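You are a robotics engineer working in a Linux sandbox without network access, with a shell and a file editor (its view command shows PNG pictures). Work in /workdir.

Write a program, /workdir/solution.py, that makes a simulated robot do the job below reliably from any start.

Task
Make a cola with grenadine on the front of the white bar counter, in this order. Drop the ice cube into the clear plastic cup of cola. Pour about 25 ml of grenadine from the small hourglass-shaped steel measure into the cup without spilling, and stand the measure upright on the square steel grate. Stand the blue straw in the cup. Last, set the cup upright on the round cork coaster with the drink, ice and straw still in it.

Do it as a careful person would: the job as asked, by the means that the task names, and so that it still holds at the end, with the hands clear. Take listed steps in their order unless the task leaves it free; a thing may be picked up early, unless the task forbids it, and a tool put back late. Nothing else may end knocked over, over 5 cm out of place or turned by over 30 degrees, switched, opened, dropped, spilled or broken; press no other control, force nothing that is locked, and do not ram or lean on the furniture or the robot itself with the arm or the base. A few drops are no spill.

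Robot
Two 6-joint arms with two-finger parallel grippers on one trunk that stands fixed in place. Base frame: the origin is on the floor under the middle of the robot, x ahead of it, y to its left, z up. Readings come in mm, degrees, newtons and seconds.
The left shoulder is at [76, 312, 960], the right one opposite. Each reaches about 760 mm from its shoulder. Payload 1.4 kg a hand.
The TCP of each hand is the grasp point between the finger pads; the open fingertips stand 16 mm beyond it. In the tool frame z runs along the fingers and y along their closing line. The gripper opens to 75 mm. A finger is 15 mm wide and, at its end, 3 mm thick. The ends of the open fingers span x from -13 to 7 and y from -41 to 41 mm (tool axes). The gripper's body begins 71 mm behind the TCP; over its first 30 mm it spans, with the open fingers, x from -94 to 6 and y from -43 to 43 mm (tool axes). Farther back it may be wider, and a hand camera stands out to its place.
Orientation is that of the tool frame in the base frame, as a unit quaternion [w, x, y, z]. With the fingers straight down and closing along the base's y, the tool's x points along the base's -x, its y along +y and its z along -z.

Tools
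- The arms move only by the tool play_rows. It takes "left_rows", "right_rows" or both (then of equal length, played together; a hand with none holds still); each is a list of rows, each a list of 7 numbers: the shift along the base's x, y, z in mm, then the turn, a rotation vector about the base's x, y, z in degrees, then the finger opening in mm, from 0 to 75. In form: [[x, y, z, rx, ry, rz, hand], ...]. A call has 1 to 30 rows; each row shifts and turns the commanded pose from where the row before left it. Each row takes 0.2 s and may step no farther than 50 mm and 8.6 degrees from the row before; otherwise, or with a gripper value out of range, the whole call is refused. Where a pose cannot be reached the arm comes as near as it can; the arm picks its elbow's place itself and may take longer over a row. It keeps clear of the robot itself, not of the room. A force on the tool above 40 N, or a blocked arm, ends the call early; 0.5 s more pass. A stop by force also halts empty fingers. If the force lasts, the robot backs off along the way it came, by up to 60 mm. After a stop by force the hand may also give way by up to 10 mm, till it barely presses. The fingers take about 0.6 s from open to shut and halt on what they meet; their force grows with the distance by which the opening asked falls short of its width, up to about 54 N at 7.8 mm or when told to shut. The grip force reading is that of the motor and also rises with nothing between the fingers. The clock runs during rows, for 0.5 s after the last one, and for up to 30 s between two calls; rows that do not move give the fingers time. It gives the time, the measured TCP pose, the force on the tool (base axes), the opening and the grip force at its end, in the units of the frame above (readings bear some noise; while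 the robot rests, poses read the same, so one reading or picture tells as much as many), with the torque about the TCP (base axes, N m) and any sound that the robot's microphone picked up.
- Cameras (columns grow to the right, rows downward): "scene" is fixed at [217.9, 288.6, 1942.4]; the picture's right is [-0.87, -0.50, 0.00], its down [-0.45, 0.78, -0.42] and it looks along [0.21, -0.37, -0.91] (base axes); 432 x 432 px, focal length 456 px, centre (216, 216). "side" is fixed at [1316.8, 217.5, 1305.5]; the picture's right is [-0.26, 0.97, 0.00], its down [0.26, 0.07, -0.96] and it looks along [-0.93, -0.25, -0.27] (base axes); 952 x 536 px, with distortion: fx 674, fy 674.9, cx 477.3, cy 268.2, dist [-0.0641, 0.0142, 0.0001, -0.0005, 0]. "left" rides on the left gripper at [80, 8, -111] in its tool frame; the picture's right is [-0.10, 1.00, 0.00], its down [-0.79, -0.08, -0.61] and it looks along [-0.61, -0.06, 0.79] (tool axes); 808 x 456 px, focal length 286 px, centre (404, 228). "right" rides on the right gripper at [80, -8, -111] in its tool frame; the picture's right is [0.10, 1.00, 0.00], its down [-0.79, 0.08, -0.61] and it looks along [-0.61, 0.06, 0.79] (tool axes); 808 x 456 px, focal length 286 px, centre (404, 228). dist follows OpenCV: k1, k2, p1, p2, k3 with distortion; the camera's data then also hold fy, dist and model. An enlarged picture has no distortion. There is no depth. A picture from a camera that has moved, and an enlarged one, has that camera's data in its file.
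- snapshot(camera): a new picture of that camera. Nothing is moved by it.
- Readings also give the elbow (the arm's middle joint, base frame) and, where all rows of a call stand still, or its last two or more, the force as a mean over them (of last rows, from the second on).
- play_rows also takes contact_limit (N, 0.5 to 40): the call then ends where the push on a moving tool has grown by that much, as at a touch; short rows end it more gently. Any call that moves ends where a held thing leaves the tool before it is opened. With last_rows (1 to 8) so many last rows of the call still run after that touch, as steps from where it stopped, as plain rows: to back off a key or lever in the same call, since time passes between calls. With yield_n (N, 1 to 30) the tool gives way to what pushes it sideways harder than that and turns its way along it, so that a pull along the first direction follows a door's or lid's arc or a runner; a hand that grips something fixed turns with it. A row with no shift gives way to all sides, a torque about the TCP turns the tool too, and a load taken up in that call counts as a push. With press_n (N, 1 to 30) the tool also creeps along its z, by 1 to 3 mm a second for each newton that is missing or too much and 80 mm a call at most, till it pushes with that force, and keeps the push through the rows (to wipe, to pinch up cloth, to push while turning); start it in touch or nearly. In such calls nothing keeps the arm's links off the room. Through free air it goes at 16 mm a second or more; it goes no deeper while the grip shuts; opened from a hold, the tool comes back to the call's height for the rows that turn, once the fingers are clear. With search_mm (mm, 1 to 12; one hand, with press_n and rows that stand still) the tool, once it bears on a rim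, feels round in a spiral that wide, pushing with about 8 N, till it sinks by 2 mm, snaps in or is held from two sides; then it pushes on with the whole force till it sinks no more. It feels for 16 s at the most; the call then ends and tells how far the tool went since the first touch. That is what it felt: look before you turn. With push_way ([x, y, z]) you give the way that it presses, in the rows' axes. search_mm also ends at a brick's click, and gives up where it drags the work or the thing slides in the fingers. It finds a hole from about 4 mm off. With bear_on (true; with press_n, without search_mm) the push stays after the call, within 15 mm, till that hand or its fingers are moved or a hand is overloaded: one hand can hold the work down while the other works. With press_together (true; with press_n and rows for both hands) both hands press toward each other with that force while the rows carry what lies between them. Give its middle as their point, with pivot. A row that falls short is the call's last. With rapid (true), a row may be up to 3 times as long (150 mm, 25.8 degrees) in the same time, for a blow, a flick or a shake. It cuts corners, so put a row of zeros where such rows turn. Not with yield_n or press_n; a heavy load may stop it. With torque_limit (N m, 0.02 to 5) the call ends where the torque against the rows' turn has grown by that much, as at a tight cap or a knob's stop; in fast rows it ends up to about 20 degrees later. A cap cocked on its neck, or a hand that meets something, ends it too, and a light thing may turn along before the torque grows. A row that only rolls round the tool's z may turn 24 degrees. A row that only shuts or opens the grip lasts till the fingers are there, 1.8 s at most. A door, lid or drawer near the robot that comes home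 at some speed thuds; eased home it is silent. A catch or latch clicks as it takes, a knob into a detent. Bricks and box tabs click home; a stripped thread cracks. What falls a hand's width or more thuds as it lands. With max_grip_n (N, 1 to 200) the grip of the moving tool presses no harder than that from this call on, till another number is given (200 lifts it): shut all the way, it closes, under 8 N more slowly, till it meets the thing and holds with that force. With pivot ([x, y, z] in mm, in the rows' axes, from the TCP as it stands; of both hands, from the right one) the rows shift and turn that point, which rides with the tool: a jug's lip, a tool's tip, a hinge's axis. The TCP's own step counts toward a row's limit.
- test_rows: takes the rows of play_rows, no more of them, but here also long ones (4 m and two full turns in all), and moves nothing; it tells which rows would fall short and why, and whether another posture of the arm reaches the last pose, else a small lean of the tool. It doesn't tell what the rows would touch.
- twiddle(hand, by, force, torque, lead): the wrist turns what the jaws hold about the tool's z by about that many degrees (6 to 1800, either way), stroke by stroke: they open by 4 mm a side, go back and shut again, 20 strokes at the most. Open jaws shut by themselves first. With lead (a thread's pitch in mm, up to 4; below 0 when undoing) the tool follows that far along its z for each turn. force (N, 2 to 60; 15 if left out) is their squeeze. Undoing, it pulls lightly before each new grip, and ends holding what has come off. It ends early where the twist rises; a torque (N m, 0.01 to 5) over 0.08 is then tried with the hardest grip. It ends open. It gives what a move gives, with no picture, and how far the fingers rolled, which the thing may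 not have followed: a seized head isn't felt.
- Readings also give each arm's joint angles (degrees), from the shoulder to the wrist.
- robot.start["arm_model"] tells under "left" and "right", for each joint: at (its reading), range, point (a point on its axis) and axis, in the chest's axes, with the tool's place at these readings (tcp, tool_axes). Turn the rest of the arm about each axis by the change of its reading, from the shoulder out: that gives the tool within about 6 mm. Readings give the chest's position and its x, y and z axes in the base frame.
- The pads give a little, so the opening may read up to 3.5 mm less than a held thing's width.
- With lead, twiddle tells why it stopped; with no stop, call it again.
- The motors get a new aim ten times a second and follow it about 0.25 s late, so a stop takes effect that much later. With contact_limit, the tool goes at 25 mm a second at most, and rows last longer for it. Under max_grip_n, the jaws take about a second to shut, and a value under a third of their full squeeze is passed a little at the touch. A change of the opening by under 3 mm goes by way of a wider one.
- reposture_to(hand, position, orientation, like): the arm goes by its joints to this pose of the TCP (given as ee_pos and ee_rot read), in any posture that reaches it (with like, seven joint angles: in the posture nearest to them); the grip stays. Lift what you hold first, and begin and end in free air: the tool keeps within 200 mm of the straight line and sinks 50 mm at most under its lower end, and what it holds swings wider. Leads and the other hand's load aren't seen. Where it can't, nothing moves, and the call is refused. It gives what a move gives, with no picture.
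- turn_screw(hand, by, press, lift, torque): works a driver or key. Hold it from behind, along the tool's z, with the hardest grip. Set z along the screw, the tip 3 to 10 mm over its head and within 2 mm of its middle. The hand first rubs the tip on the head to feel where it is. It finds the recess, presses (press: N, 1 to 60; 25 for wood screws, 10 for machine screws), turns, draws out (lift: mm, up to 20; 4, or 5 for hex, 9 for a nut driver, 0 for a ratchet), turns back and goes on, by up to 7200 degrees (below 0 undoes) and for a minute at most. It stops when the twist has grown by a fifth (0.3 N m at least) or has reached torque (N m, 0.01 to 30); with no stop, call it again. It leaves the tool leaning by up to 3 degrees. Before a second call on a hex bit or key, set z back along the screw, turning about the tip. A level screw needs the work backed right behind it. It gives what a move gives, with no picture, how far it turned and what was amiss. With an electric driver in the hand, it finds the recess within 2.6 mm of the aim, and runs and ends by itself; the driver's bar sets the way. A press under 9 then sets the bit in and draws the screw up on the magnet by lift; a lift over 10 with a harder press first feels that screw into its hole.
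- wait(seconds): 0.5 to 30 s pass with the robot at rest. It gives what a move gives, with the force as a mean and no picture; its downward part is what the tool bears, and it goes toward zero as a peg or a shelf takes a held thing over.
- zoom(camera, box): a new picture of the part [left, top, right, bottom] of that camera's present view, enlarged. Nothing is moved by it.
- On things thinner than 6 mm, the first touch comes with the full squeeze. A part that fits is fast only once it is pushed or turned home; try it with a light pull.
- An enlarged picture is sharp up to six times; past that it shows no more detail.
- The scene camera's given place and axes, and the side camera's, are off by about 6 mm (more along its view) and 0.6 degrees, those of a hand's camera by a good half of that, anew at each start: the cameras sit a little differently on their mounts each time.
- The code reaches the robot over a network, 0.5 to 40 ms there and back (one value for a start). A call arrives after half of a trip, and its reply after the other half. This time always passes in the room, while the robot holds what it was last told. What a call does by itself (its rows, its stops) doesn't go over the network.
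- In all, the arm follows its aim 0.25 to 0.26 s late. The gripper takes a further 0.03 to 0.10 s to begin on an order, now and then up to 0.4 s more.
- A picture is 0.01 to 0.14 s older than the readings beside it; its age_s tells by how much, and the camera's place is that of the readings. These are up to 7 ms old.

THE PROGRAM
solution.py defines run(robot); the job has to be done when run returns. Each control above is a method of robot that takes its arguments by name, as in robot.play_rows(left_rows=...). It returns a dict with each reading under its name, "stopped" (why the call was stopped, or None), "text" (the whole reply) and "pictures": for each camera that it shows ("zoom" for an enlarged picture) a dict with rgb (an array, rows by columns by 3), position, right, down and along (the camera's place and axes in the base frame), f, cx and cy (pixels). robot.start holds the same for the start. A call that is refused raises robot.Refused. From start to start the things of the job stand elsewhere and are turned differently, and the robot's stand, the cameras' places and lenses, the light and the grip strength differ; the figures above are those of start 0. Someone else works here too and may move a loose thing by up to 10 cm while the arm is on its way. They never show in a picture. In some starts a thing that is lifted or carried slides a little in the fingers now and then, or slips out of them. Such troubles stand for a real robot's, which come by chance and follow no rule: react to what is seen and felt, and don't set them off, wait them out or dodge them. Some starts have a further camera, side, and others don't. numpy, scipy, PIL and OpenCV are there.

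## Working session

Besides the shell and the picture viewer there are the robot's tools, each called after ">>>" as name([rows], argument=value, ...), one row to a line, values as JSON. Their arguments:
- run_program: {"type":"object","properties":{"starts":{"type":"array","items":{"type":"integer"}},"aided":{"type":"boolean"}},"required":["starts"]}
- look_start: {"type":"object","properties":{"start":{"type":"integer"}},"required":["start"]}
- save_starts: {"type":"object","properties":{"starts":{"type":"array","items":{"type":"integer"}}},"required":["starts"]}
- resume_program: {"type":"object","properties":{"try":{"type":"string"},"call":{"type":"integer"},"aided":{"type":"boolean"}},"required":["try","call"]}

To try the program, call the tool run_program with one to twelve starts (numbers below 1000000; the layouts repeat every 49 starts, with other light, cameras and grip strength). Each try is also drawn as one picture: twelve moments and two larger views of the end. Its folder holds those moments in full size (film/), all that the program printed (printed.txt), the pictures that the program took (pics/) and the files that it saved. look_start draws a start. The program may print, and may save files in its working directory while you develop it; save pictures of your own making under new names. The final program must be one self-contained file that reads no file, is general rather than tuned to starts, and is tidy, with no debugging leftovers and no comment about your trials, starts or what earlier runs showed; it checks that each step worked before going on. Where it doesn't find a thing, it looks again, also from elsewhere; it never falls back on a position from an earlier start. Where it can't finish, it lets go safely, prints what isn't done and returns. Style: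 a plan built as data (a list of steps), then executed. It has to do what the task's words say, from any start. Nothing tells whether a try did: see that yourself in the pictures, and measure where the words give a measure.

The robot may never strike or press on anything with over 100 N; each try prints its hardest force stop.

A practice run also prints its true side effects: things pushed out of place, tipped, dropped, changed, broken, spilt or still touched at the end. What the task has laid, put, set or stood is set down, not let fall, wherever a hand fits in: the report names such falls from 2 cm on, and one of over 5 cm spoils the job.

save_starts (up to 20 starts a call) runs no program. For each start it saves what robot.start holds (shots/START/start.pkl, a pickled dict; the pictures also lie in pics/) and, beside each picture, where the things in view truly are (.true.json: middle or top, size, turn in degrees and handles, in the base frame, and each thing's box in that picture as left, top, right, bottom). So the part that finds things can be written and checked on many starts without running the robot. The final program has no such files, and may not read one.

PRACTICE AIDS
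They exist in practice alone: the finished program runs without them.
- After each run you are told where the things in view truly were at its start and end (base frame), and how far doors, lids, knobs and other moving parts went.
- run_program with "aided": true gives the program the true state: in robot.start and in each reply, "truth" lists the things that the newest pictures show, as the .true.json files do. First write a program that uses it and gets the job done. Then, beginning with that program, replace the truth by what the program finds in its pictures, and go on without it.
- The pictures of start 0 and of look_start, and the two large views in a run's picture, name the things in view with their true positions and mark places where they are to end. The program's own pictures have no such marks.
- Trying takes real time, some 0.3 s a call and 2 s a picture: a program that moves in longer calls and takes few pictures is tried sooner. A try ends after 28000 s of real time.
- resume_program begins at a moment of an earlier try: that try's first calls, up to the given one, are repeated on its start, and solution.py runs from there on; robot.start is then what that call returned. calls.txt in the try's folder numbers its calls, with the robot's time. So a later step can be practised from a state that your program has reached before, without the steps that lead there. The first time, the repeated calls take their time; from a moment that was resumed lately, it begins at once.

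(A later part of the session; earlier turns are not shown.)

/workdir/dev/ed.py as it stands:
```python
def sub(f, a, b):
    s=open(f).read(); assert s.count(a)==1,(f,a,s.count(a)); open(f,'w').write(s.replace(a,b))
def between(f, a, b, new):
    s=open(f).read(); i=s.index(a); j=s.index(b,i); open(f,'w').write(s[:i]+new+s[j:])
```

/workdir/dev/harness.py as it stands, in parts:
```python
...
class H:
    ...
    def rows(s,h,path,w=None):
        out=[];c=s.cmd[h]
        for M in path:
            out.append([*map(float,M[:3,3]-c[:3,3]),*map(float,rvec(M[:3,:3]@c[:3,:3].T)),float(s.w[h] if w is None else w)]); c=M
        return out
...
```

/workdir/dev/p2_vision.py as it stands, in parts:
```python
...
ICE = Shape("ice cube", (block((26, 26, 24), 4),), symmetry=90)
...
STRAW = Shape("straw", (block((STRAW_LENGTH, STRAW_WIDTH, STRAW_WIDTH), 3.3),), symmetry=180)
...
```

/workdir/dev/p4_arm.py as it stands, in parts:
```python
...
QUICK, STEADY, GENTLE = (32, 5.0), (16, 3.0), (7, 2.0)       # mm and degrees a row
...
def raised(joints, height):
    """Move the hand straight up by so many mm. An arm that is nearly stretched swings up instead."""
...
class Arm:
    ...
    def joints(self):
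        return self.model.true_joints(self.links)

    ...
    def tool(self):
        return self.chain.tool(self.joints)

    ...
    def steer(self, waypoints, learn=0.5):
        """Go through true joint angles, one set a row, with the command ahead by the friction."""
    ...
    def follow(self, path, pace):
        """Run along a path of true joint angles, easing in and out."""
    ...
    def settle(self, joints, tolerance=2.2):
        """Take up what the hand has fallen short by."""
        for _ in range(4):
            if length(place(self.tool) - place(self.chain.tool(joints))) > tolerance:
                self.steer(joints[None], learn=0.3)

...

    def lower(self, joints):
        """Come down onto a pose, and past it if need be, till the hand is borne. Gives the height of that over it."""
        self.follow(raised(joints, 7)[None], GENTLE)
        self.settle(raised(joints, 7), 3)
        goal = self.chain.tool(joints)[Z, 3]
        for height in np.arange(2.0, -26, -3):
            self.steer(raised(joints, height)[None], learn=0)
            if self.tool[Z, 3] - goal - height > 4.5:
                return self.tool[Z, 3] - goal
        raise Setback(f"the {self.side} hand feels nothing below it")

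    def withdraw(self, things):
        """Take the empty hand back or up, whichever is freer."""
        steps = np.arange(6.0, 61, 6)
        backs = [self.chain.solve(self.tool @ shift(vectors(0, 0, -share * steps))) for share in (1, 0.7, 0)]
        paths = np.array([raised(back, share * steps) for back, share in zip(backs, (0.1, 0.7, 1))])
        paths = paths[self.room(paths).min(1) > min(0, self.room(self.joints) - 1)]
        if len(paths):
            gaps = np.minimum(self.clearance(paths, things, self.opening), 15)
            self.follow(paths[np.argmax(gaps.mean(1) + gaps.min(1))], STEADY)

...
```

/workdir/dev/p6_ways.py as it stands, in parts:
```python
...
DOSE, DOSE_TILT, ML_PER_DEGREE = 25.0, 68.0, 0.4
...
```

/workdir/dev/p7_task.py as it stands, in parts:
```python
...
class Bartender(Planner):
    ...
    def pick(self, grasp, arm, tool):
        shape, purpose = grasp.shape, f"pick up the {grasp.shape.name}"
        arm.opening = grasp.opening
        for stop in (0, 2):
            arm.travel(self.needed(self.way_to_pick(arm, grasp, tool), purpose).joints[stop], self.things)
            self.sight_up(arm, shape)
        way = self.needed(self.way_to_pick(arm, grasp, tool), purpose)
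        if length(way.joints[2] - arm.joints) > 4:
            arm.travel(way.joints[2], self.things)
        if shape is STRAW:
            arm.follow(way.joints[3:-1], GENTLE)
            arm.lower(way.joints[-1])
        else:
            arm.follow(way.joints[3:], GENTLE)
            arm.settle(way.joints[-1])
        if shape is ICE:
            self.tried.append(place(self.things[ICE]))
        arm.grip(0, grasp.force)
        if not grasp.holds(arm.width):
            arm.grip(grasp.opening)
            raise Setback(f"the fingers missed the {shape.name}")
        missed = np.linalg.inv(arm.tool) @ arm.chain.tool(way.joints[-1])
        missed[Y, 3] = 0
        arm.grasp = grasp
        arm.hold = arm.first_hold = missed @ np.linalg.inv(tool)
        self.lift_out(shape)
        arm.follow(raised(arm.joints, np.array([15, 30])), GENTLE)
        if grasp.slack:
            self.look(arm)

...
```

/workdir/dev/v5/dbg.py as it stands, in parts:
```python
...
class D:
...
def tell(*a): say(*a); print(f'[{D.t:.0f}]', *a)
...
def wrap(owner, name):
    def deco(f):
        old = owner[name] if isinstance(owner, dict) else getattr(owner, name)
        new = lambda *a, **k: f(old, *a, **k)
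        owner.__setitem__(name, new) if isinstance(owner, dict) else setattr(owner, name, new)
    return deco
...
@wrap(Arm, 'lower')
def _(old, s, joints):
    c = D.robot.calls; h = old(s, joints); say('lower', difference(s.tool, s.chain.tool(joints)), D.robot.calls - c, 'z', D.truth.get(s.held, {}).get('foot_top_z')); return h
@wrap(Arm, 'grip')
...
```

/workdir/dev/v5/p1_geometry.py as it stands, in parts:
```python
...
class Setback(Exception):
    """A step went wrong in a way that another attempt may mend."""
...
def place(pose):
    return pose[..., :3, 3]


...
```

```bash
cd /workdir/dev; python - <<'E'
from ed import *
between('p6_ways.py','POUR = np.array(','DOSE, DOSE_TILT','''POUR = np.array([(0, 10, 104), (13, 10, 101), (26, 10, 96), (40, 6, 82), (54, -1, 58), (62, -5, 46), (80, -12, 33)])
''')
E
python t47.py | grep -v "^   \|^ \[\|^\[\[" | head -9; cd ../runs; sed -n '/pick straw/,/picked call/p' 026_start422/log.txt | cut -c1-200; rm -f /workdir/a.png; python ../dev/tile.py /workdir/a.png 2 800 $(ls 026_start422/d*_side_pre.jpg | sed -n '3,4p')
```

```text
[ 0.  6. 12. 18. 24. 30. 36. 42. 48. 54. 60. 66. 72. 78.]
[18.66 19.76 20.85 20.82 20.53 18.16 18.17 21.51 26.71 31.41 34.87 37.36 37.4  36.37]
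[18.66 19.97 21.24 21.32 20.55 18.16 18.17 21.51 26.75 31.8  34.87 37.36 37.89 36.4 ]
403 with [19. 19. 20. 21. 21. 20. 20. 17. 18. 21. 24. 28. 32. 29. 26.] 
 without [66. 65. 64. 64. 63. 62. 61. 61. 59. 55. 47. 40. 34. 29. 26.]
 ball [15 15 15 15  8  8  8  8  8  8  8  8  8  8  8] [ 99. 103. 107. 113. 113. 112. 111. 107. 103.  99.  91.  83.  76.  70.  64.]
438 with [19. 19. 20. 21. 20. 20. 20. 17. 18. 22. 25. 29. 32. 27. 24.] 
 without [65. 65. 64. 64. 63. 63. 62. 62. 58. 54. 46. 38. 32. 27. 24.]
 ball [15 15 15  8  8  8  8  8  8  8  8  8  8  8  8] [103. 108. 114. 117. 117. 116. 117. 113. 109. 106.  98.  91.  85.  79.  73.]
[213] pick straw left pitch 66 [56.7  0.  17.8]
[218] sight 0.82 chi 2.8 [-0.6  0.7 -0.3]
[218] fit scene 0.94 [-1.4  0.1  0.   0.   0.   0.2] straw est-true [-3.9  2.6 -0.5] tilt 90/90 pic [52]
[218] fit hand 0.97 [ 1.8 -0.5  0.   0.   0.   0. ] straw est-true [-2.1  2.1 -0.5] tilt 90/90 pic [53]
[221] sight 0.81 chi 1.8 [ 0.4 -0.1 -0.1]
[221] fit scene 0.94 [-2.   0.5 -0.   0.   0.  -0.2] straw est-true [-3.6  2.6 -0.5] tilt 90/90 pic [54]
[221] fit hand 0.97 [3.1 0.5 0.  0.  0.  0.3] straw est-true [-0.4  3.1 -0.5] tilt 90/90 pic [55]
[225] settle [ 1.4 -0.9  1.1] -> [ 1.4 -0.9  1.1] 0
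[228] lower [-0.9 -0.7  1.6  0.1 -0.5 -0.2] 4 z None
[231] grip 0 left 0.0 tcp [592.7 269.7 924.2] shifted [ 1.1 -1.   4.8] q [ 3. 55. 38. 65. 91.  2.]
[232] grip 36 left 35.9 tcp [592.5 269.7 925.1] shifted [-0.2  0.   0.9] q [ 3. 55. 38. 65. 91.  2.]
[232] SETBACK the fingers missed the straw
[238] mosaic
[238] find 0.79 coaster est-true [-0.9  1.1  0. ] tilt 0/0
[238] find 0.62 cup est-true [-1.6  0.2 -0.5] tilt 0/0
[238] fit scene 0.92 [-0.4  0.5  0.   0.   0.   0.4] straw est-true [-2.3  2.8  0.5] tilt 90/90 pic [58]
[238] fit scene 0.92 [-0.5  0.4 -0.   0.   0.   0.4] straw est-true [-2.3  2.8  0.5] tilt 90/90 pic [59]
[238] fit scene 0.79 [-6.6  0.7 -0.   0.   0.   0.7] straw est-true [412.5 -54.5   0.5] tilt 90/90 pic [60]
[238] find 0.92 straw est-true [-2.3  2.8  0.5] tilt 90/90
[238] fit scene 0.64 [-0.2  0.4  0.   0.   0.   0. ] cup est-true [-1.8  0.5 -0.5] tilt 0/0 pic [61]
[238] ice (array([0., 6.]), np.float32(586.7651)) [ -1.   5. -22.]
[238] fit scene 0.87 [-0.3 -0.   0.   0.   0.   0. ] coaster est-true [-1.2  1.   0. ] tilt 0/0 pic [62]
[238] fit scene 0.69 [ 0.4 -0.2  0.   0.   0.   0. ] cup est-true [-1.4  0.3 -0.5] tilt 0/0 pic [63]
[238] fit scene 0.92 [-0.  0.  0.  0.  0. -0.] straw est-true [-2.3  2.8  0.5] tilt 90/90 pic [64]
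[238] pick straw left pitch 66 [56.7  0.  17.8]
[246] sight 0.82 chi 2.3 [ 0.1  0.2 -0.1]
[246] fit scene 0.95 [-0.6 -0.1  0.   0.   0.  -0.1] straw est-true [-2.4  2.8  0.5] tilt 90/90 pic [65]
[246] fit hand 0.97 [ 1.8 -0.2  0.   0.   0.   0.1] straw est-true [-0.5  2.6  0.5] tilt 90/90 pic [66]
[248] sight 0.80 chi 2.2 [ 0.5 -0.1  0.1]
[248] fit scene 0.95 [-1.5  0.2  0.   0.   0.  -0. ] straw est-true [-1.3  2.7  0.5] tilt 90/90 pic [67]
[248] fit hand 0.97 [ 0.8 -0.   0.   0.   0.  -0. ] straw est-true [-0.5  2.6  0.5] tilt 90/90 pic [68]
[253] settle [-0.5 -0.   1.9] -> [-0.5 -0.   1.9] 0
[256] lower [-0.7  0.2  0.4  0.  -0.3  0.1] 5 z None
[259] grip 0 left 5.6 tcp [593.7 271.9 918.2] shifted [2. 2. 0.] q [ 3. 56. 38. 65. 90.  2.]
[261] picked call 174 straw est-true [-1.1  4.1 -0.4] tilt 90/90
```

View /workdir/a.png

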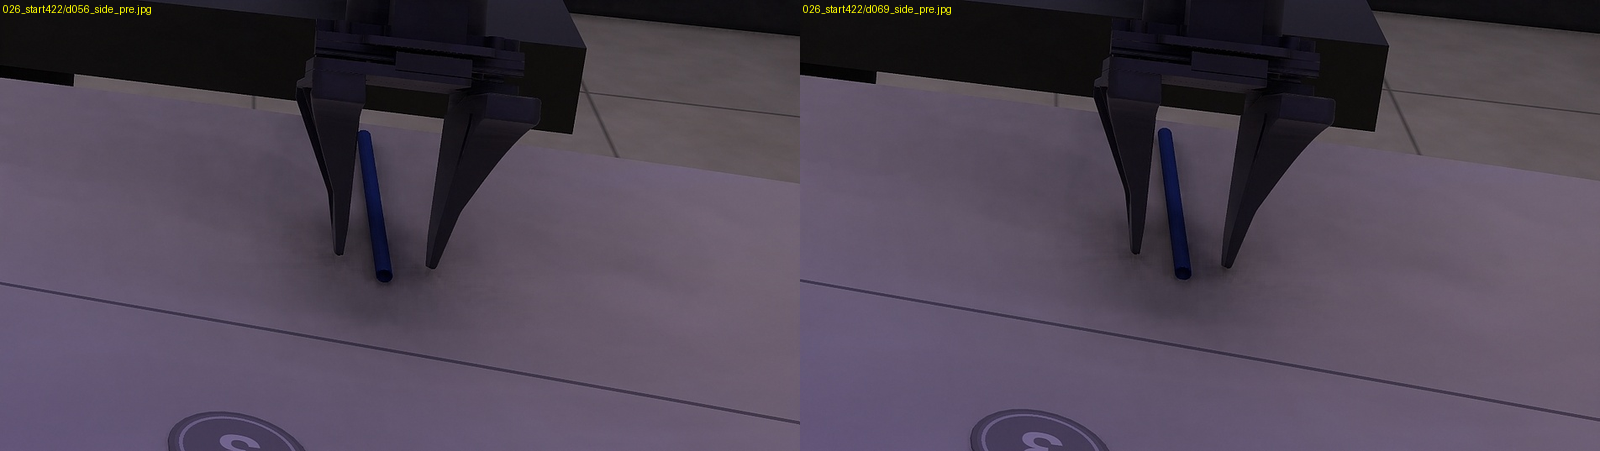

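```bash
cd /workdir/runs; for d in 017_* 019_* 026_*; do awk -v d=$d '/pick straw/{f=1} f&&/lower/{l=$0} f&&/grip 0/{print d, l, "|", $0; f=0}' $d/log.txt; done | sed 's/z None//; s/tcp.*shifted//; s/ q .*//' | cut -c1-170
```

```text
017_start247 [215] lower [ 1.4  0.1 -0.8  0.1 -0.6  0. ] 5  | [219] grip 0 left 5.8  [ 0.9 -2.1  0.2]
017_start250 [217] lower [ 1.2 -0.1  0.1  0.  -0.6  0. ] 5  | [221] grip 0 left 6.2  [-1.6 -0.3 -0.2]
017_start254 [228] lower [ 0.5 -0.2  0.8 -0.1 -0.5 -0.1] 4  | [232] grip 0 left 6.0  [ 1.2 -0.9  0.3]
017_start269 [322] lower [ 1.8  0.3 -0.  -0.  -0.4 -0. ] 5  | [325] grip 0 left 5.8  [ 0.5  1.3 -0.1]
017_start278 [415] lower [ 1.2  0.3  1.2  0.1 -0.3 -0. ] 4  | [418] grip 0 left 6.1  [ 0.6  0.6 -0.3]
017_start284 [336] lower [ 0.3 -0.7  0.1 -0.3 -0.4 -0.1] 6  | [339] grip 0 left 6.0  [1.  0.  0.2]
017_start291 [295] lower [ 1.8  0.1  0.5  0.1 -0.4 -0.2] 4  | [298] grip 0 left 6.4  [-0.  -0.4 -0.4]
017_start293 [250] lower [ 0.8  0.   1.2  0.2 -0.7 -0.1] 4  | [254] grip 0 left 6.1  [0.4 0.  0. ]
019_start354 [242] lower [ 0.4  0.1  0.6 -0.1 -0.2  0. ] 5  | [245] grip 0 left 6.2  [ 1.   0.5 -0.4]
019_start359 [337] lower [-0.2 -0.1 -0.6  0.1 -0.2 -0.1] 5  | [340] grip 0 left 6.1  [ 1.6  0.3 -0.1]
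019_start367 [322] lower [ 0.6  0.7  0.7  0.1 -0.4  0.1] 4  | [325] grip 0 left 5.9  [ 0.7 -0.4 -0.3]
019_start376 [344] lower [ 1.5  0.7  0.1  0.1 -0.8 -0. ] 5  | [347] grip 0 left 6.5  [0.3 0.5 0.4]
019_start381 [258] lower [ 1.1 -0.5 -2.3 -0.  -0.6  0.1] 5  | [261] grip 0 left 6.2  [-0.8  0.1  1.9]
019_start382 [337] lower [ 1.2  0.2 -0.4 -0.2 -0.7  0.1] 5  | [340] grip 0 left 6.3  [ 0.5  0.3 -0.1]
019_start384 [233] lower [ 1.  -0.8  1.5 -0.  -0.5 -0.2] 4  | [236] grip 0 left 6.1  [ 0.1 -0.1 -0.5]
019_start389 [297] lower [-0.   0.2 -1.   0.2  0.1  0.1] 5  | [300] grip 0 left 0.0  [1.9 0.2 0.1]
019_start389 [324] lower [ 2.1  0.6 -1.3  0.1 -0.8 -0. ] 5  | [327] grip 0 left 5.8  [ 0.1 -0.4 -0.5]
019_start391 [261] lower [ 0.2  1.1 -0.2 -0.  -0.4  0.1] 5  | [264] grip 0 left 5.9  [ 1.3 -0.7  0. ]
026_start401 [214] lower [ 0.8 -0.   0.5  0.  -0.3 -0.1] 5  | [217] grip 0 left 6.1  [ 0.7 -0.  -0.5]
026_start403 [245] lower [-0.1  0.7 -0.4 -0.1 -0.3  0.2] 5  | [249] grip 0 left 6.0  [1.5 0.2 0.8]
026_start406 [224] lower [ 0.4  0.2  1.1 -0.  -0.2 -0.1] 4  | [227] grip 0 left 6.1  [ 1.2 -0.1 -0.4]
026_start407 [255] lower [ 1.6  0.3 -0.8 -0.  -0.3  0.1] 5  | [258] grip 0 left 5.8  [0.8 0.  0.4]
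026_start422 [228] lower [-0.9 -0.7  1.6  0.1 -0.5 -0.2] 4  | [231] grip 0 left 0.0  [ 1.1 -1.   4.8]
026_start422 [256] lower [-0.7  0.2  0.4  0.  -0.3  0.1] 5  | [259] grip 0 left 5.6  [2. 2. 0.]
026_start423 [269] lower [ 1.1  0.5 -0.   0.1 -0.4 -0.1] 5  | [272] grip 0 left 5.7  [ 0.8 -0.9 -0.8]
026_start430 [276] lower [ 0.3  0.4 -0.9 -0.  -0.6  0.1] 6  | [280] grip 0 left 6.2  [ 1.1 -0.7  3.5]
026_start433 [230] lower [ 0.6  0.5  0.3  0.3 -0.5 -0.1] 6  | [233] grip 0 left 6.1  [0.5 0.1 0.2]
026_start435 [246] lower [-0.9  0.9  0.7  0.1 -0.2 -0. ] 4  | [249] grip 0 left 6.2  [-0.1 -0.6 -0.7]
026_start438 [243] lower [ 1.5 -0.4  1.4 -0.1 -0.4 -0. ] 4  | [246] grip 0 left 5.9  [ 0.9 -0.6 -0.1]
```

```bash
cd /workdir/dev; python - <<'E'
from ed import *
between('p4_arm.py','    def lower(self','    def withdraw(','''    def lower(self, joints, press=4.5):
        """Come down onto a pose, and past it if need be, till the hand is borne so many mm above its command."""
        self.follow(raised(joints, 7)[None], GENTLE)
        self.settle(raised(joints, 7), 3)
        goal = self.chain.tool(joints)[Z, 3]
        for height in np.arange(2.0, -26, -3):
            self.steer(raised(joints, height)[None], learn=0)
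            if self.tool[Z, 3] - goal - height > press:
                return
        raise Setback(f"the {self.side} hand feels nothing below it")

''')
sub('p7_task.py','''            arm.follow(way.joints[3:-1], GENTLE)
            arm.lower(way.joints[-1])''','''            arm.follow(way.joints[3:-1], GENTLE)
            arm.lower(way.joints[-1], press=7.5)''')
sub('dbg.py','''def _(old, s, joints):
    c = D.robot.calls; h = old(s, joints);''','''def _(old, s, joints, **k):
    c = D.robot.calls; h = old(s, joints, **k);''')
E
cat > x6.py <<'E'
D.dropped = set(); D.rows = {}
@wrap(Arm, 'play')
def _(old, s, aims, **k):
    h = s.held
    if h not in (ICE, STRAW) or k or h in D.dropped: return old(s, aims, **k)
    n = D.rows.setdefault(h, int(abs(D.robot.start['left_ee_pos'][0] * 977 + (h is ICE) * 5)) % 14 + 7)
    if n >= len(aims): D.rows[h] = n - len(aims); return old(s, aims, **k)
    D.dropped.add(h)
    if n: old(s, aims[:n])
    tell('TEST DROP', h.name, place(s.tool)); s.opening = s.width + 8; old(s, aims[n:n + 1]); s.opening = 0
    return old(s, np.array([aims[n]] * 4))
E
cat x1.py x6.py > x16.py; ./build.sh dev x16.py; python -c "print([441+k for k in (0,3,4,17,18,20,22,26,36,44)])"
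```

```text
1847 ../solution.py
[441, 444, 445, 458, 459, 461, 463, 467, 477, 485]
```

>>> run_program(starts=[441,444,445,458,459,461,463,467,477,485], aided=true)

```text
start 441: the program ran to its end; ended at 345 s after 278 calls; force stops 0; side effects: none; picture: runs/027_start441/film.png
truly, at the start (base frame, mm): ice cube middle [529.0, 188.0, 912.0], turned 29.0 degrees; clear plastic cup middle [457.0, 13.0, 941.0], turned 21.0 degrees; spirit measure middle [645.0, -232.0, 944.0], turned -151.0 degrees; drip tray grate middle [459.0, -427.0, 907.0], turned -10.0 degrees; paper straw middle [430.0, 270.0, 904.0], turned -90.0 degrees; cup lane top [457.0, 13.0, 904.0], turned 21.0 degrees; coaster middle [419.0, -133.0, 903.0], turned -37.0 degrees
truly, at the end (base frame, mm): ice cube middle [411.0, -140.0, 926.0], turned -98.0 degrees; clear plastic cup middle [417.0, -135.0, 947.0], turned 24.0 degrees; spirit measure middle [463.0, -428.0, 958.0], turned 179.0 degrees; drip tray grate middle [459.0, -427.0, 907.0], turned -10.0 degrees; paper straw middle [391.0, -130.0, 975.0], turned 75.0 degrees; cup lane top [417.0, -135.0, 910.0], turned 24.0 degrees; coaster middle [419.0, -133.0, 903.0], turned -37.0 degrees
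[98] TEST DROP ice cube [487.1 132.  988.9]
Trying to drop the ice cube into the cup: the ice cube has slipped from the fingers.
[190] pour measure est-true [ 0.6 -1.1  1.8] tilt 68/69 40.6
The drink has risen by about 29 ml.
[253] TEST DROP straw [475.  274.7 947.1]
Trying to stand the straw in the cup: the straw has slipped from the fingers.
The drink stands on the coaster.
[345] calls 278 real 1379 cpu 58 MB 378

start 444: the program ran to its end; ended at 364 s after 274 calls; force stops 0; side effects: none; picture: runs/027_start444/film.png
truly, at the start (base frame, mm): ice cube middle [516.0, 387.0, 912.0], turned -45.0 degrees; clear plastic cup middle [618.0, 204.0, 941.0], turned -146.0 degrees; spirit measure middle [577.0, 7.0, 944.0], turned 159.0 degrees; drip tray grate middle [576.0, -188.0, 907.0], turned 120.0 degrees; paper straw middle [430.0, 470.0, 904.0], turned -90.0 degrees; cup lane top [618.0, 204.0, 904.0], turned -146.0 degrees; coaster middle [435.0, 34.0, 903.0], turned 109.0 degrees
truly, at the end (base frame, mm): ice cube middle [445.0, 31.0, 926.0], turned 29.0 degrees; clear plastic cup middle [438.0, 32.0, 947.0], turned -174.0 degrees; spirit measure middle [569.0, -178.0, 958.0], turned 159.0 degrees; drip tray grate middle [576.0, -188.0, 907.0], turned 120.0 degrees; paper straw middle [444.0, 9.0, 974.0], turned -113.0 degrees; cup lane top [438.0, 32.0, 910.0], turned -174.0 degrees; coaster middle [440.0, 30.0, 903.0], turned 110.0 degrees
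[99] TEST DROP ice cube [539.9 316.9 991.4]
Trying to drop the ice cube into the cup: the ice cube has slipped from the fingers.
[187] pour measure est-true [-5.3 -1.7 -0.8] tilt 67/69 40.8
The drink has risen by about 28 ml.
[267] TEST DROP straw [486.5 462.6 946.9]
Trying to stand the straw in the cup: the straw has slipped from the fingers.
The drink stands on the coaster.
[364] calls 274 real 1367 cpu 57 MB 380

start 445: the program ran to its end; ended at 241 s after 305 calls; force stops 0; side effects: jigger tipped; spilled 28 ml or g; something was spilt; picture: runs/027_start445/film.png
truly, at the start (base frame, mm): ice cube middle [420.0, 191.0, 912.0], turned -46.0 degrees; clear plastic cup middle [496.0, 104.0, 941.0], turned 94.0 degrees; spirit measure middle [662.0, -278.0, 944.0], turned 34.0 degrees; drip tray grate middle [432.0, -411.0, 907.0], turned -113.0 degrees; paper straw middle [430.0, 270.0, 904.0], turned -90.0 degrees; cup lane top [496.0, 104.0, 904.0], turned 94.0 degrees; coaster middle [515.0, -157.0, 903.0], turned 108.0 degrees
truly, at the end (base frame, mm): ice cube middle [489.0, 107.0, 916.0], turned -31.0 degrees; clear plastic cup middle [496.0, 104.0, 941.0], turned 94.0 degrees; spirit measure middle [643.0, -157.0, 920.0], turned 67.0 degrees; drip tray grate middle [432.0, -411.0, 907.0], turned -113.0 degrees; paper straw middle [430.0, 270.0, 904.0], turned -90.0 degrees; cup lane top [496.0, 104.0, 904.0], turned 94.0 degrees; coaster middle [507.0, -155.0, 903.0], turned 112.0 degrees
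[98] TEST DROP ice cube [ 429.   164.3 1017.7]
Trying to drop the ice cube into the cup: the ice cube has slipped from the fingers.
[168]   STOPPED stopped in row 13 (right hand): the held thing left the tool; the commanded pose is now the measured one
Trying to pour the grenadine into the cup: the right arm was stopped (stopped in row 13 (right hand): the held thing left the tool; the commanded pose is now the measured one).
Trying to pour the grenadine into the cup: the measure is not to be seen.
Trying to pour the grenadine into the cup: the measure is not to be seen.
Trying to pour the grenadine into the cup: the measure is not to be seen.
Not done: pour the grenadine into the cup; stand the measure on the grate; stand the straw in the cup; set the cup on the coaster; have the straw in the served cup.
[241] calls 305 real 805 cpu 58 MB 452

start 458: the program ran to its end; ended at 360 s after 285 calls; force stops 0; side effects: none; picture: runs/027_start458/film.png
truly, at the start (base frame, mm): ice cube middle [399.0, 151.0, 912.0], turned 28.0 degrees; clear plastic cup middle [575.0, 52.0, 941.0], turned -97.0 degrees; spirit measure middle [657.0, -239.0, 944.0], turned -52.0 degrees; drip tray grate middle [530.0, -424.0, 907.0], turned 0.0 degrees; paper straw middle [430.0, 270.0, 904.0], turned -90.0 degrees; cup lane top [575.0, 52.0, 904.0], turned -97.0 degrees; coaster middle [486.0, -118.0, 903.0], turned 57.0 degrees
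truly, at the end (base frame, mm): ice cube middle [489.0, -113.0, 926.0], turned 116.0 degrees; clear plastic cup middle [485.0, -119.0, 947.0], turned -107.0 degrees; spirit measure middle [526.0, -426.0, 958.0], turned -72.0 degrees; drip tray grate middle [530.0, -424.0, 907.0], turned 0.0 degrees; paper straw middle [476.0, -144.0, 976.0], turned -128.0 degrees; cup lane top [485.0, -119.0, 910.0], turned -107.0 degrees; coaster middle [487.0, -120.0, 903.0], turned 57.0 degrees
[101] TEST DROP ice cube [ 518.    79.7 1032.7]
Trying to drop the ice cube into the cup: the ice cube has slipped from the fingers.
[195] pour measure est-true [ 2.3 -1.6  2.5] tilt 68/69 39.9
The drink has risen by about 27 ml.
[258] TEST DROP straw [474.4 267.4 972.7]
Trying to stand the straw in the cup: the straw has slipped from the fingers.
The drink stands on the coaster.
[360] calls 285 real 1266 cpu 59 MB 358

start 459: the program ran to its end; ended at 353 s after 275 calls; force stops 0; side effects: none; picture: runs/027_start459/film.png
truly, at the start (base frame, mm): ice cube middle [675.0, 363.0, 912.0], turned 67.0 degrees; clear plastic cup middle [473.0, 327.0, 941.0], turned -174.0 degrees; spirit measure middle [589.0, 50.0, 944.0], turned 36.0 degrees; drip tray grate middle [658.0, -121.0, 907.0], turned 128.0 degrees; paper straw middle [430.0, 470.0, 904.0], turned -90.0 degrees; cup lane top [473.0, 327.0, 904.0], turned -174.0 degrees; coaster middle [468.0, 81.0, 903.0], turned 1.0 degrees
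truly, at the end (base frame, mm): ice cube middle [472.0, 78.0, 926.0], turned 165.0 degrees; clear plastic cup middle [469.0, 83.0, 947.0], turned -164.0 degrees; spirit measure middle [650.0, -111.0, 958.0], turned 35.0 degrees; drip tray grate middle [658.0, -121.0, 907.0], turned 128.0 degrees; paper straw middle [514.0, 414.0, 903.0], turned -90.0 degrees; cup lane top [469.0, 83.0, 910.0], turned -164.0 degrees; coaster middle [468.0, 81.0, 903.0], turned 1.0 degrees
[103] TEST DROP ice cube [646.6 363.  954.3]
Trying to drop the ice cube into the cup: the ice cube has slipped from the fingers.
Trying to drop the ice cube into the cup: the ice cube is not where it was.
[217] pour measure est-true [ 1.4 -0.8  1. ] tilt 68/69 39.8
The drink has risen by about 28 ml.
[303] TEST DROP straw [ 525.1  413.4 1066. ]
Trying to stand the straw in the cup: the straw has slipped from the fingers.
The drink stands on the coaster.
[353] calls 275 real 1399 cpu 63 MB 398

start 461: the program ran to its end; ended at 337 s after 252 calls; force stops 0; side effects: none; picture: runs/027_start461/film.png
truly, at the start (base frame, mm): ice cube middle [399.0, 262.0, 912.0], turned -87.0 degrees; clear plastic cup middle [502.0, 80.0, 941.0], turned 172.0 degrees; spirit measure middle [679.0, -121.0, 944.0], turned 8.0 degrees; drip tray grate middle [523.0, -252.0, 907.0], turned -8.0 degrees; paper straw middle [430.0, 370.0, 904.0], turned -90.0 degrees; cup lane top [502.0, 80.0, 904.0], turned 172.0 degrees; coaster middle [568.0, -49.0, 903.0], turned -86.0 degrees
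truly, at the end (base frame, mm): ice cube middle [569.0, -44.0, 926.0], turned 153.0 degrees; clear plastic cup middle [566.0, -51.0, 947.0], turned 140.0 degrees; spirit measure middle [521.0, -247.0, 958.0], turned 8.0 degrees; drip tray grate middle [523.0, -252.0, 907.0], turned -8.0 degrees; paper straw middle [429.0, 371.0, 903.0], turned -90.0 degrees; cup lane top [566.0, -51.0, 910.0], turned 140.0 degrees; coaster middle [570.0, -48.0, 903.0], turned -86.0 degrees
Trying to drop the ice cube into the cup: the ice cube is not where it was.
[123] TEST DROP ice cube [485.1 251.6 980.5]
Trying to drop the ice cube into the cup: the ice cube has slipped from the fingers.
[211] pour measure est-true [6.2 0.5 3.1] tilt 67/69 40.0
The drink has risen by about 24 ml.
[284] TEST DROP straw [496.6 372.7 942.7]
Trying to stand the straw in the cup: the straw has slipped from the fingers.
The drink stands on the coaster.
[337] calls 252 real 1145 cpu 61 MB 394

start 463: the program ran to its end; ended at 365 s after 279 calls; force stops 0; side effects: none; picture: runs/027_start463/film.png
truly, at the start (base frame, mm): ice cube middle [511.0, 196.0, 912.0], turned -64.0 degrees; clear plastic cup middle [529.0, 65.0, 941.0], turned 96.0 degrees; spirit measure middle [665.0, -181.0, 944.0], turned -86.0 degrees; drip tray grate middle [549.0, -317.0, 907.0], turned 128.0 degrees; paper straw middle [430.0, 270.0, 904.0], turned -90.0 degrees; cup lane top [529.0, 65.0, 904.0], turned 96.0 degrees; coaster middle [533.0, -63.0, 903.0], turned 97.0 degrees
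truly, at the end (base frame, mm): ice cube middle [526.0, -70.0, 926.0], turned 160.0 degrees; clear plastic cup middle [533.0, -65.0, 947.0], turned 88.0 degrees; spirit measure middle [550.0, -318.0, 958.0], turned -96.0 degrees; drip tray grate middle [549.0, -317.0, 907.0], turned 128.0 degrees; paper straw middle [521.0, -86.0, 974.0], turned -159.0 degrees; cup lane top [533.0, -65.0, 910.0], turned 88.0 degrees; coaster middle [536.0, -66.0, 903.0], turned 97.0 degrees
[104] TEST DROP ice cube [ 498.9  145.1 1016.7]
Trying to drop the ice cube into the cup: the ice cube has slipped from the fingers.
[196] pour measure est-true [ 2.1 -2.3  1.3] tilt 67/69 40.9
The drink has risen by about 30 ml.
[265] TEST DROP straw [492.7 270.7 969.5]
Trying to stand the straw in the cup: the straw has slipped from the fingers.
The drink stands on the coaster.
[365] calls 279 real 1286 cpu 63 MB 375

start 467: the program ran to its end; ended at 345 s after 293 calls; force stops 0; side effects: none; picture: runs/027_start467/film.png
truly, at the start (base frame, mm): ice cube middle [517.0, 78.0, 912.0], turned 50.0 degrees; clear plastic cup middle [601.0, -64.0, 941.0], turned -23.0 degrees; spirit measure middle [672.0, -193.0, 944.0], turned -121.0 degrees; drip tray grate middle [524.0, -452.0, 907.0], turned -2.0 degrees; paper straw middle [430.0, 270.0, 904.0], turned -90.0 degrees; cup lane top [601.0, -64.0, 904.0], turned -23.0 degrees; coaster middle [463.0, -147.0, 903.0], turned 62.0 degrees
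truly, at the end (base frame, mm): ice cube middle [462.0, -156.0, 925.0], turned 6.0 degrees; clear plastic cup middle [463.0, -147.0, 947.0], turned -45.0 degrees; spirit measure middle [539.0, -450.0, 958.0], turned -160.0 degrees; drip tray grate middle [524.0, -452.0, 907.0], turned -2.0 degrees; paper straw middle [430.0, 269.0, 903.0], turned -90.0 degrees; cup lane top [463.0, -147.0, 910.0], turned -45.0 degrees; coaster middle [466.0, -146.0, 903.0], turned 62.0 degrees
[112] TEST DROP ice cube [ 534.3   17.6 1000.3]
Trying to drop the ice cube into the cup: the ice cube has slipped from the fingers.
[152]   STOPPED stopped in row 8 (right hand): the held thing left the tool; the commanded pose is now the measured one
Trying to drop the ice cube into the cup: the right arm was stopped (stopped in row 8 (right hand): the held thing left the tool; the commanded pose is now the measured one).
[235] pour measure est-true [-6.7 17.  11.3] tilt 68/65 40.3
Trying to pour the grenadine into the cup: the cup is not where it was.
The drink has risen by about 28 ml.
[298] TEST DROP straw [493.  268.4 942.7]
Trying to stand the straw in the cup: the straw has slipped from the fingers.
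The drink stands on the coaster.
[345] calls 293 real 1293 cpu 66 MB 391

start 477: the program ran to its end; ended at 357 s after 271 calls; force stops 0; side effects: none; picture: runs/027_start477/film.png
truly, at the start (base frame, mm): ice cube middle [707.0, 256.0, 912.0], turned -80.0 degrees; clear plastic cup middle [523.0, 33.0, 941.0], turned 26.0 degrees; spirit measure middle [712.0, -160.0, 944.0], turned 173.0 degrees; drip tray grate middle [691.0, -358.0, 907.0], turned -59.0 degrees; paper straw middle [530.0, 270.0, 904.0], turned -90.0 degrees; cup lane top [523.0, 33.0, 904.0], turned 26.0 degrees; coaster middle [493.0, -205.0, 903.0], turned 83.0 degrees
truly, at the end (base frame, mm): ice cube middle [498.0, -206.0, 926.0], turned 152.0 degrees; clear plastic cup middle [491.0, -204.0, 947.0], turned 16.0 degrees; spirit measure middle [692.0, -359.0, 958.0], turned 153.0 degrees; drip tray grate middle [691.0, -358.0, 907.0], turned -59.0 degrees; paper straw middle [476.0, -222.0, 974.0], turned -55.0 degrees; cup lane top [491.0, -204.0, 910.0], turned 16.0 degrees; coaster middle [497.0, -204.0, 903.0], turned 83.0 degrees
[99] TEST DROP ice cube [ 584.8  104.9 1013.5]
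Trying to drop the ice cube into the cup: the ice cube has slipped from the fingers.
[190] pour measure est-true [-0.5  2.6  2.1] tilt 68/69 40.5
The drink has risen by about 28 ml.
[265] TEST DROP straw [590.7 249.1 965.8]
Trying to stand the straw in the cup: the straw has slipped from the fingers.
The drink stands on the coaster.
[357] calls 271 real 1365 cpu 52 MB 378

start 485: the program ran to its end; ended at 314 s after 249 calls; force stops 0; side effects: none; picture: runs/027_start485/film.png
truly, at the start (base frame, mm): ice cube middle [460.0, 8.0, 912.0], turned 124.0 degrees; clear plastic cup middle [533.0, 11.0, 941.0], turned -93.0 degrees; spirit measure middle [647.0, -194.0, 944.0], turned -128.0 degrees; drip tray grate middle [476.0, -389.0, 907.0], turned -118.0 degrees; paper straw middle [430.0, 270.0, 904.0], turned -90.0 degrees; cup lane top [533.0, 11.0, 904.0], turned -93.0 degrees; coaster middle [520.0, -178.0, 903.0], turned 108.0 degrees
truly, at the end (base frame, mm): ice cube middle [422.0, -37.0, 912.0], turned 123.0 degrees; clear plastic cup middle [522.0, -178.0, 947.0], turned -111.0 degrees; spirit measure middle [476.0, -390.0, 958.0], turned -153.0 degrees; drip tray grate middle [476.0, -389.0, 907.0], turned -118.0 degrees; paper straw middle [540.0, -190.0, 972.0], turned -50.0 degrees; cup lane top [522.0, -178.0, 910.0], turned -111.0 degrees; coaster middle [526.0, -177.0, 903.0], turned 108.0 degrees
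[103] TEST DROP ice cube [ 426.7  -35.7 1107.9]
Trying to drop the ice cube into the cup: the ice cube has slipped from the fingers.
[151] pour measure est-true [ 0.8 -2.7  1. ] tilt 68/69 38.7
The drink has risen by about 20 ml.
Trying to pour the grenadine into the cup: it hasn't worked.
The drink has risen by about 25 ml.
[217] TEST DROP straw [494.3 273.4 968.5]
Trying to stand the straw in the cup: the straw has slipped from the fingers.
The drink stands on the coaster.
[314] calls 249 real 1071 cpu 50 MB 363
```

```bash
cd /workdir/runs; for s in 459 461 467; do echo "=== $s"; sed -n '/TEST DROP straw/,$p' 027_start$s/log.txt | grep -v "find \|settle\|sight" | cut -c1-150 | head -14; grep "\] straw " 027_start$s/log.txt | cut -c1-120; done; echo === 485; sed -n '/TEST DROP ice/,/== drop/p' 027_start485/log.txt | cut -c1-150; grep "] level" 027_start485/log.txt;  echo; echo true straw scores; grep -h "\] straw " 0{19,26,27}_start*/log.txt | awk '{print $3}' | sort -n | tr '\n' ' '
```

```text
=== 459
[303] TEST DROP straw [ 525.1  413.4 1066. ]
[305]   reply heard thud
[306] SETBACK the straw has slipped from the fingers
[312] mosaic
[312] fit scene 0.68 [ 0.1 -0.4  0.   0.   0.   0. ] cup est-true [ 0.6  2.1 -0.5] tilt 0/0 pic [104]
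[312] straw 0.53 straw est-true [ -30.3 -106.    61.2] tilt 37/90 pic 105
[312] == stand the straw in the cup True real 107
[312] CHECKPOINT 7 call 244
[312] fit scene 0.67 [ 0. -0.  0.  0.  0.  0.] cup est-true [ 0.6  2.1 -0.5] tilt 0/0 pic [107]
[312] straw 0.53 straw est-true [ -30.3 -106.4   61.2] tilt 37/90 pic 108
[312] fit scene 0.89 [0.1 0.1 0.  0.  0.  0. ] coaster est-true [0.7 0.3 0. ] tilt 0/0 pic [109]
[312] fit scene 0.71 [ 0.2 -0.1  0.   0.   0.   0. ] cup est-true [ 0.8  2.  -0.5] tilt 0/0 pic [110]
[312] pick cup left pitch 69 [ -2.  -37.4  74. ]
[320] fit scene 0.77 [-0.3  0.6  0.   0.   0.   0. ] cup est-true [ 0.2  1.8 -0.5] tilt 0/0 pic [111]
[84] fit scene 0.93 [-0.   0.2 -0.   0.   0.  -0.1] straw est-true [-0.5 -0.5 -0.5] tilt 90/90 pic [11]
[114] fit scene 0.94 [ 0.2  0.2 -0.   0.   0.  -0. ] straw est-true [-0.6 -1.  -0.5] tilt 90/90 pic [37]
[139] fit scene 0.93 [0.  0.2 0.  0.  0.  0.1] straw est-true [-1.1 -0.1 -0.5] tilt 90/90 pic [55]
[176] fit scene 0.94 [ 0.1 -0.   0.   0.   0.   0.1] straw est-true [ 0.5 -0.7 -0.5] tilt 90/90 pic [72]
[278] fit scene 0.93 [ 0.1 -0.   0.   0.   0.   0. ] straw est-true [-0.1  0.8 -0.5] tilt 90/90 pic [96]
[283] fit scene 0.93 [-0.2  0.1  0.   0.   0.   0. ] straw est-true [-0.3  1.  -0.5] tilt 90/90 pic [97]
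[283] fit hand 0.96 [ 1.3  0.4 -0.   0.   0.   0. ] straw est-true [ 1.   1.4 -0.5] tilt 90/90 pic [98]
[286] fit scene 0.95 [-1.5 -0.4 -0.   0.   0.  -0. ] straw est-true [-0.2  0.7 -0.5] tilt 90/90 pic [99]
[286] fit hand 0.95 [ 1.8  0.3 -0.   0.   0.  -0.1] straw est-true [ 1.6  0.9 -0.5] tilt 90/90 pic [100]
[312] straw 0.53 straw est-true [ -30.3 -106.    61.2] tilt 37/90 pic 105
[312] straw 0.53 straw est-true [ -30.3 -106.4   61.2] tilt 37/90 pic 108
[353] straw 0.56 straw est-true [ -71.1 -349.3   81.3] tilt 8/90 pic 125
=== 461
[284] TEST DROP straw [496.6 372.7 942.7]
[286] SETBACK the straw has slipped from the fingers
[292] mosaic
[292] fit scene 0.73 [-0.2  0.1  0.   0.   0.   0. ] cup est-true [ 2.9 -0.5 -0.5] tilt 0/0 pic [86]
[292] straw 0.58 straw est-true [  63.3 -255.5   75.2] tilt 9/90 pic 87
[292] == stand the straw in the cup True real 92
[292] CHECKPOINT 7 call 219
[292] fit scene 0.73 [-0. -0.  0.  0.  0.  0.] cup est-true [ 2.9 -0.5 -0.5] tilt 0/0 pic [89]
[292] straw 0.60 straw est-true [  64.  -255.9   73.6] tilt 15/90 pic 90
[292] fit scene 0.89 [-0.1 -0.2  0.   0.   0.   0. ] coaster est-true [ 3.4 -1.9  0. ] tilt 0/0 pic [91]
[292] fit scene 0.71 [ 0.2 -0.1  0.   0.   0.   0. ] cup est-true [ 3.1 -0.6 -0.5] tilt 0/0 pic [92]
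[292] pick cup right pitch 50 [-2.  37.4 74. ]
[303] fit scene 0.76 [ 0.9 -1.4  0.   0.   0.   0. ] cup est-true [ 3.8 -1.7 -0.5] tilt 0/0 pic [93]
[303] fit hand 0.65 [0.6 5.9 0.  0.  0.  0. ] cup est-true [ 4.4  4.2 -0.5] tilt 0/0 pic [94]
[81] fit scene 0.95 [-0.   0.1  0.   0.   0.  -0.3] straw est-true [-1.3  3.3 -0.5] tilt 90/90 pic [10]
[100] fit scene 0.95 [-0.1  0.   0.   0.   0.  -0.2] straw est-true [ 0.3  3.7 -0.5] tilt 90/90 pic [22]
[134] fit scene 0.95 [ 0.   0.   0.   0.   0.  -0.2] straw est-true [-0.1  3.3 -0.5] tilt 90/90 pic [38]
[176] fit scene 0.95 [-0.  0.  0.  0.  0. -0.] straw est-true [-0.1  3.6 -0.5] tilt 90/90 pic [55]
[264] fit scene 0.95 [-0.  -0.   0.   0.   0.  -0.1] straw est-true [ 2.7  4.5 -0.5] tilt 90/90 pic [79]
[269] fit scene 0.30 [-5.2 -9.9  0.   0.   0.  -0.7] straw est-true [-2.6 -5.2 -0.5] tilt 90/90 pic [80]
[269] fit hand 0.98 [0.7 0.8 0.  0.  0.  0.2] straw est-true [ 3.3  5.6 -0.5] tilt 90/90 pic [81]
[271] fit scene 0.09 [  3.  -10.1   0.    0.    0.   -0.3] straw est-true [ 6.5 -5.  -0.5] tilt 90/90 pic [82]
[271] fit hand 0.97 [-0.8 -1.   0.   0.   0.  -0.2] straw est-true [ 2.7  4.1 -0.5] tilt 90/90 pic [83]
[292] straw 0.58 straw est-true [  63.3 -255.5   75.2] tilt 9/90 pic 87
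[292] straw 0.60 straw est-true [  64.  -255.9   73.6] tilt 15/90 pic 90
[337] straw 0.66 straw est-true [ 121.4 -391.9   76.7] tilt 22/90 pic 107
=== 467
[298] TEST DROP straw [493.  268.4 942.7]
[301] SETBACK the straw has slipped from the fingers
[308] mosaic
[308] fit scene 0.74 [ 0.7 -0.7  0.   0.   0.   0. ] cup est-true [-2.5 -0.5 -0.5] tilt 0/0 pic [111]
[308] straw 0.68 straw est-true [ 154.9 -326.5   71.7] tilt 19/90 pic 112
[308] == stand the straw in the cup True real 76
[308] CHECKPOINT 7 call 262
[308] fit scene 0.74 [-0.  -0.1  0.   0.   0.   0. ] cup est-true [-2.5 -0.5 -0.5] tilt 0/0 pic [114]
[308] straw 0.66 straw est-true [ 155.  -326.1   71.8] tilt 19/90 pic 115
[308] fit scene 0.91 [0.1 0.1 0.  0.  0.  0. ] coaster est-true [-2.  -2.7  0. ] tilt 0/0 pic [116]
[308] fit scene 0.75 [-0.  -0.2  0.   0.   0.   0. ] cup est-true [-2.6 -0.7 -0.5] tilt 0/0 pic [117]
[308] pick cup right pitch 50 [ -2.  -37.4  74. ]
[314] fit scene 0.70 [ 0.1 -0.1  0.   0.   0.   0. ] cup est-true [-2.5 -0.9 -0.5] tilt 0/0 pic [118]
[314] fit hand 0.53 [-1.1  0.9  0.   0.   0.   0. ] cup est-true [-3.6 -0.  -0.5] tilt 0/0 pic [119]
[12] fit scene 0.94 [-0.4 -0.   0.   0.   0.   0. ] straw est-true [-0.4  0.8 -0.5] tilt 90/90 pic [1]
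[12] fit scene 0.76 [-4.8 -5.4  0.   0.   0.  -0.3] straw est-true [  536.6 -1016.4    -0.5] tilt 90/90 pic [2]
[89] fit scene 0.95 [ 0.3 -0.   0.   0.   0.  -0.3] straw est-true [ 0.1  4.  -0.5] tilt 90/90 pic [9]
[124] fit scene 0.95 [ 0.  0.  0.  0.  0. -0.] straw est-true [-1.8  2.8 -0.5] tilt 90/90 pic [18]
[124] fit scene 0.95 [-0.   0.   0.   0.   0.  -0.1] straw est-true [-1.8  2.8 -0.5] tilt 90/90 pic [19]
[124] fit scene 0.75 [-9.3 -5.9  0.   0.   0.   0.6] straw est-true [  539.1 -1009.2    -0.5] tilt 90/90 pic [20]
[124] fit scene 0.95 [ 0.  0.  0.  0.  0. -0.] straw est-true [-1.8  2.8 -0.5] tilt 90/90 pic [24]
[124] fit scene 0.95 [ 0.1  0.   0.   0.   0.  -0. ] straw est-true [-1.8  2.8 -0.5] tilt 90/90 pic [25]
[124] fit scene 0.75 [-3.2 -5.3  0.   0.   0.  -0.1] straw est-true [  561.4 -1006.5    -0.5] tilt 90/90 pic [26]
[124] fit scene 0.95 [ 0. -0.  0.  0.  0.  0.] straw est-true [-1.8  2.8 -0.5] tilt 90/90 pic [34]
[161] fit scene 0.95 [-0.3  0.  -0.   0.   0.  -0. ] straw est-true [-2.3  2.9 -0.5] tilt 90/90 pic [42]
[161] fit scene 0.95 [-0.3  0.   0.   0.   0.  -0. ] straw est-true [-2.3  2.9 -0.5] tilt 90/90 pic [43]
[161] fit scene 0.75 [-2.3 -5.  -0.   0.   0.  -0.4] straw est-true [  561.9 -1006.8    -0.5] tilt 90/90 pic [44]
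[161] fit scene 0.95 [-0.2  0.   0.   0.   0.  -0. ] straw est-true [-2.3  2.9 -0.5] tilt 90/90 pic [48]
[161] fit scene 0.95 [-0.2 -0.  -0.   0.   0.  -0. ] straw est-true [-2.3  2.8 -0.5] tilt 90/90 pic [49]
[161] fit scene 0.75 [-1.7 -5.   0.   0.   0.  -0.3] straw est-true [  562.5 -1006.7    -0.5] tilt 90/90 pic [50]
[161] fit scene 0.95 [ 0. -0.  0.  0.  0. -0.] straw est-true [-2.3  2.9 -0.5] tilt 90/90 pic [61]
[202] fit scene 0.95 [ 0. -0.  0.  0.  0.  0.] straw est-true [-4.3  3.  -0.5] tilt 90/90 pic [78]
[278] fit scene 0.95 [ 0. -0.  0.  0.  0. -0.] straw est-true [-2.3  2.6 -0.5] tilt 90/90 pic [104]
[283] fit scene 0.00 [-6.  -5.5  0.   0.   0.   4.7] straw est-true [-7.9 -2.9 -0.5] tilt 90/90 pic [105]
[283] fit hand 0.97 [ 1.9 -0.2  0.   0.   0.  -0.1] straw est-true [ 0.   2.4 -0.5] tilt 90/90 pic [106]
[286] fit scene 0.03 [  0.9 -18.9   0.    0.    0.   -4.2] straw est-true [  0.8 -16.5  -0.5] tilt 90/90 pic [107]
[286] fit hand 0.97 [-0.2  0.7  0.   0.   0.   0.2] straw est-true [-0.3  3.2 -0.5] tilt 90/90 pic [108]
[308] straw 0.68 straw est-true [ 154.9 -326.5   71.7] tilt 19/90 pic 112
[308] straw 0.66 straw est-true [ 155.  -326.1   71.8] tilt 19/90 pic 115
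[345] straw 0.78 straw est-true [   0.8 -395.1   79.5] tilt 15/90 pic 132
=== 485
[103] TEST DROP ice cube [ 426.7  -35.7 1107.9]
[104]   reply heard thud
[107] SETBACK the ice cube has slipped from the fingers
[114] mosaic
[114] find 0.78 coaster est-true [ 0.4 -1.2  0. ] tilt 0/0
[114] find 0.69 cup est-true [-0.6 -0.5 -0.5] tilt 0/0
[114] find 0.88 measure est-true [ 1.3 -1.   0. ] tilt 0/0
[114] find 0.70 grate est-true [-0.2 -0.7  0. ] tilt 0/0
[114] find 0.94 straw est-true [ 1.2 -2.  -0.5] tilt 90/90
[114] fit scene 0.71 [-0.  -0.3  0.   0.   0.   0. ] cup est-true [-0.6 -0.8 -0.5] tilt 0/0 pic [20]
[114] level 16.5 pic 21
[114] ice (array([14., -4.]), np.float32(-524.0)) [-111.  -48.  -29.]
[114] == drop the ice cube into the cup True real 76
[80] level 13.0 pic 6
[114] level 16.5 pic 21
[173] level 25.0 pic 41
[173] level 27.0 pic 44

true straw scores
hand hand hand hand hand hand hand hand hand hand hand hand hand hand hand hand hand hand hand hand hand hand hand hand hand hand hand hand hand hand hand hand hand hand hand hand hand hand hand hand hand hand hand hand hand hand hand hand hand hand hand hand hand hand hand hand hand hand hand hand hand hand hand hand hand hand hand hand hand hand hand hand scene scene scene scene scene scene scene scene scene scene scene scene scene scene scene scene scene scene scene scene scene scene scene scene scene scene scene scene scene scene scene scene scene scene scene scene scene scene scene scene scene scene scene scene scene scene scene scene scene scene scene scene scene scene scene scene scene scene scene scene scene scene scene scene scene scene scene scene scene scene scene scene scene scene scene scene scene scene scene scene scene scene scene scene scene scene scene scene scene scene scene scene scene scene scene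 scene scene scene scene scene scene scene scene scene scene scene scene scene scene scene scene scene scene scene scene scene scene scene scene scene scene scene scene scene scene scene scene scene scene scene scene scene scene scene scene scene scene scene scene scene scene scene scene scene scene scene scene scene scene scene scene scene scene scene scene scene scene scene scene scene scene scene scene scene scene scene scene scene scene scene scene scene scene scene scene scene scene scene scene scene scene scene scene scene scene scene scene scene scene scene scene scene scene scene scene scene scene scene scene scene scene scene scene scene scene scene scene scene scene scene scene scene scene scene scene scene scene scene scene scene scene scene scene scene scene scene scene scene scene scene scene scene scene scene scene scene scene scene scene scene scene scene scene scene scene scene scene scene scene scene scene 0.15 0.21 0.25 0.31 0.35 0.43 0.53 0.53 0.56 0.58 0.60 0.66 0.66 0.68 0.75 0.78 0.78 0.80 0.86 0.88 0.88 0.91 0.93 0.93 0.93 0.93 0.94 0.94 0.94 0.94 0.94 0.94 0.94 0.94 0.94 0.95 0.95 0.95 0.95 0.95 0.95 0.95 0.95 0.95 0.95 0.95 0.95 0.96 0.96 0.96 0.96 0.96 0.96 0.96 0.96 0.96 0.96 0.96 0.96 0.96 0.96 0.96 0.96 0.96 0.97 0.97 0.97 0.97 0.97 0.97 0.97 0.97 0.97 0.97 0.98 0.98 0.98 0.98 0.98 0.98 0.98 0.98 0.98 0.98 0.98 0.98 0.98 0.99 0.99 0.99 
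```

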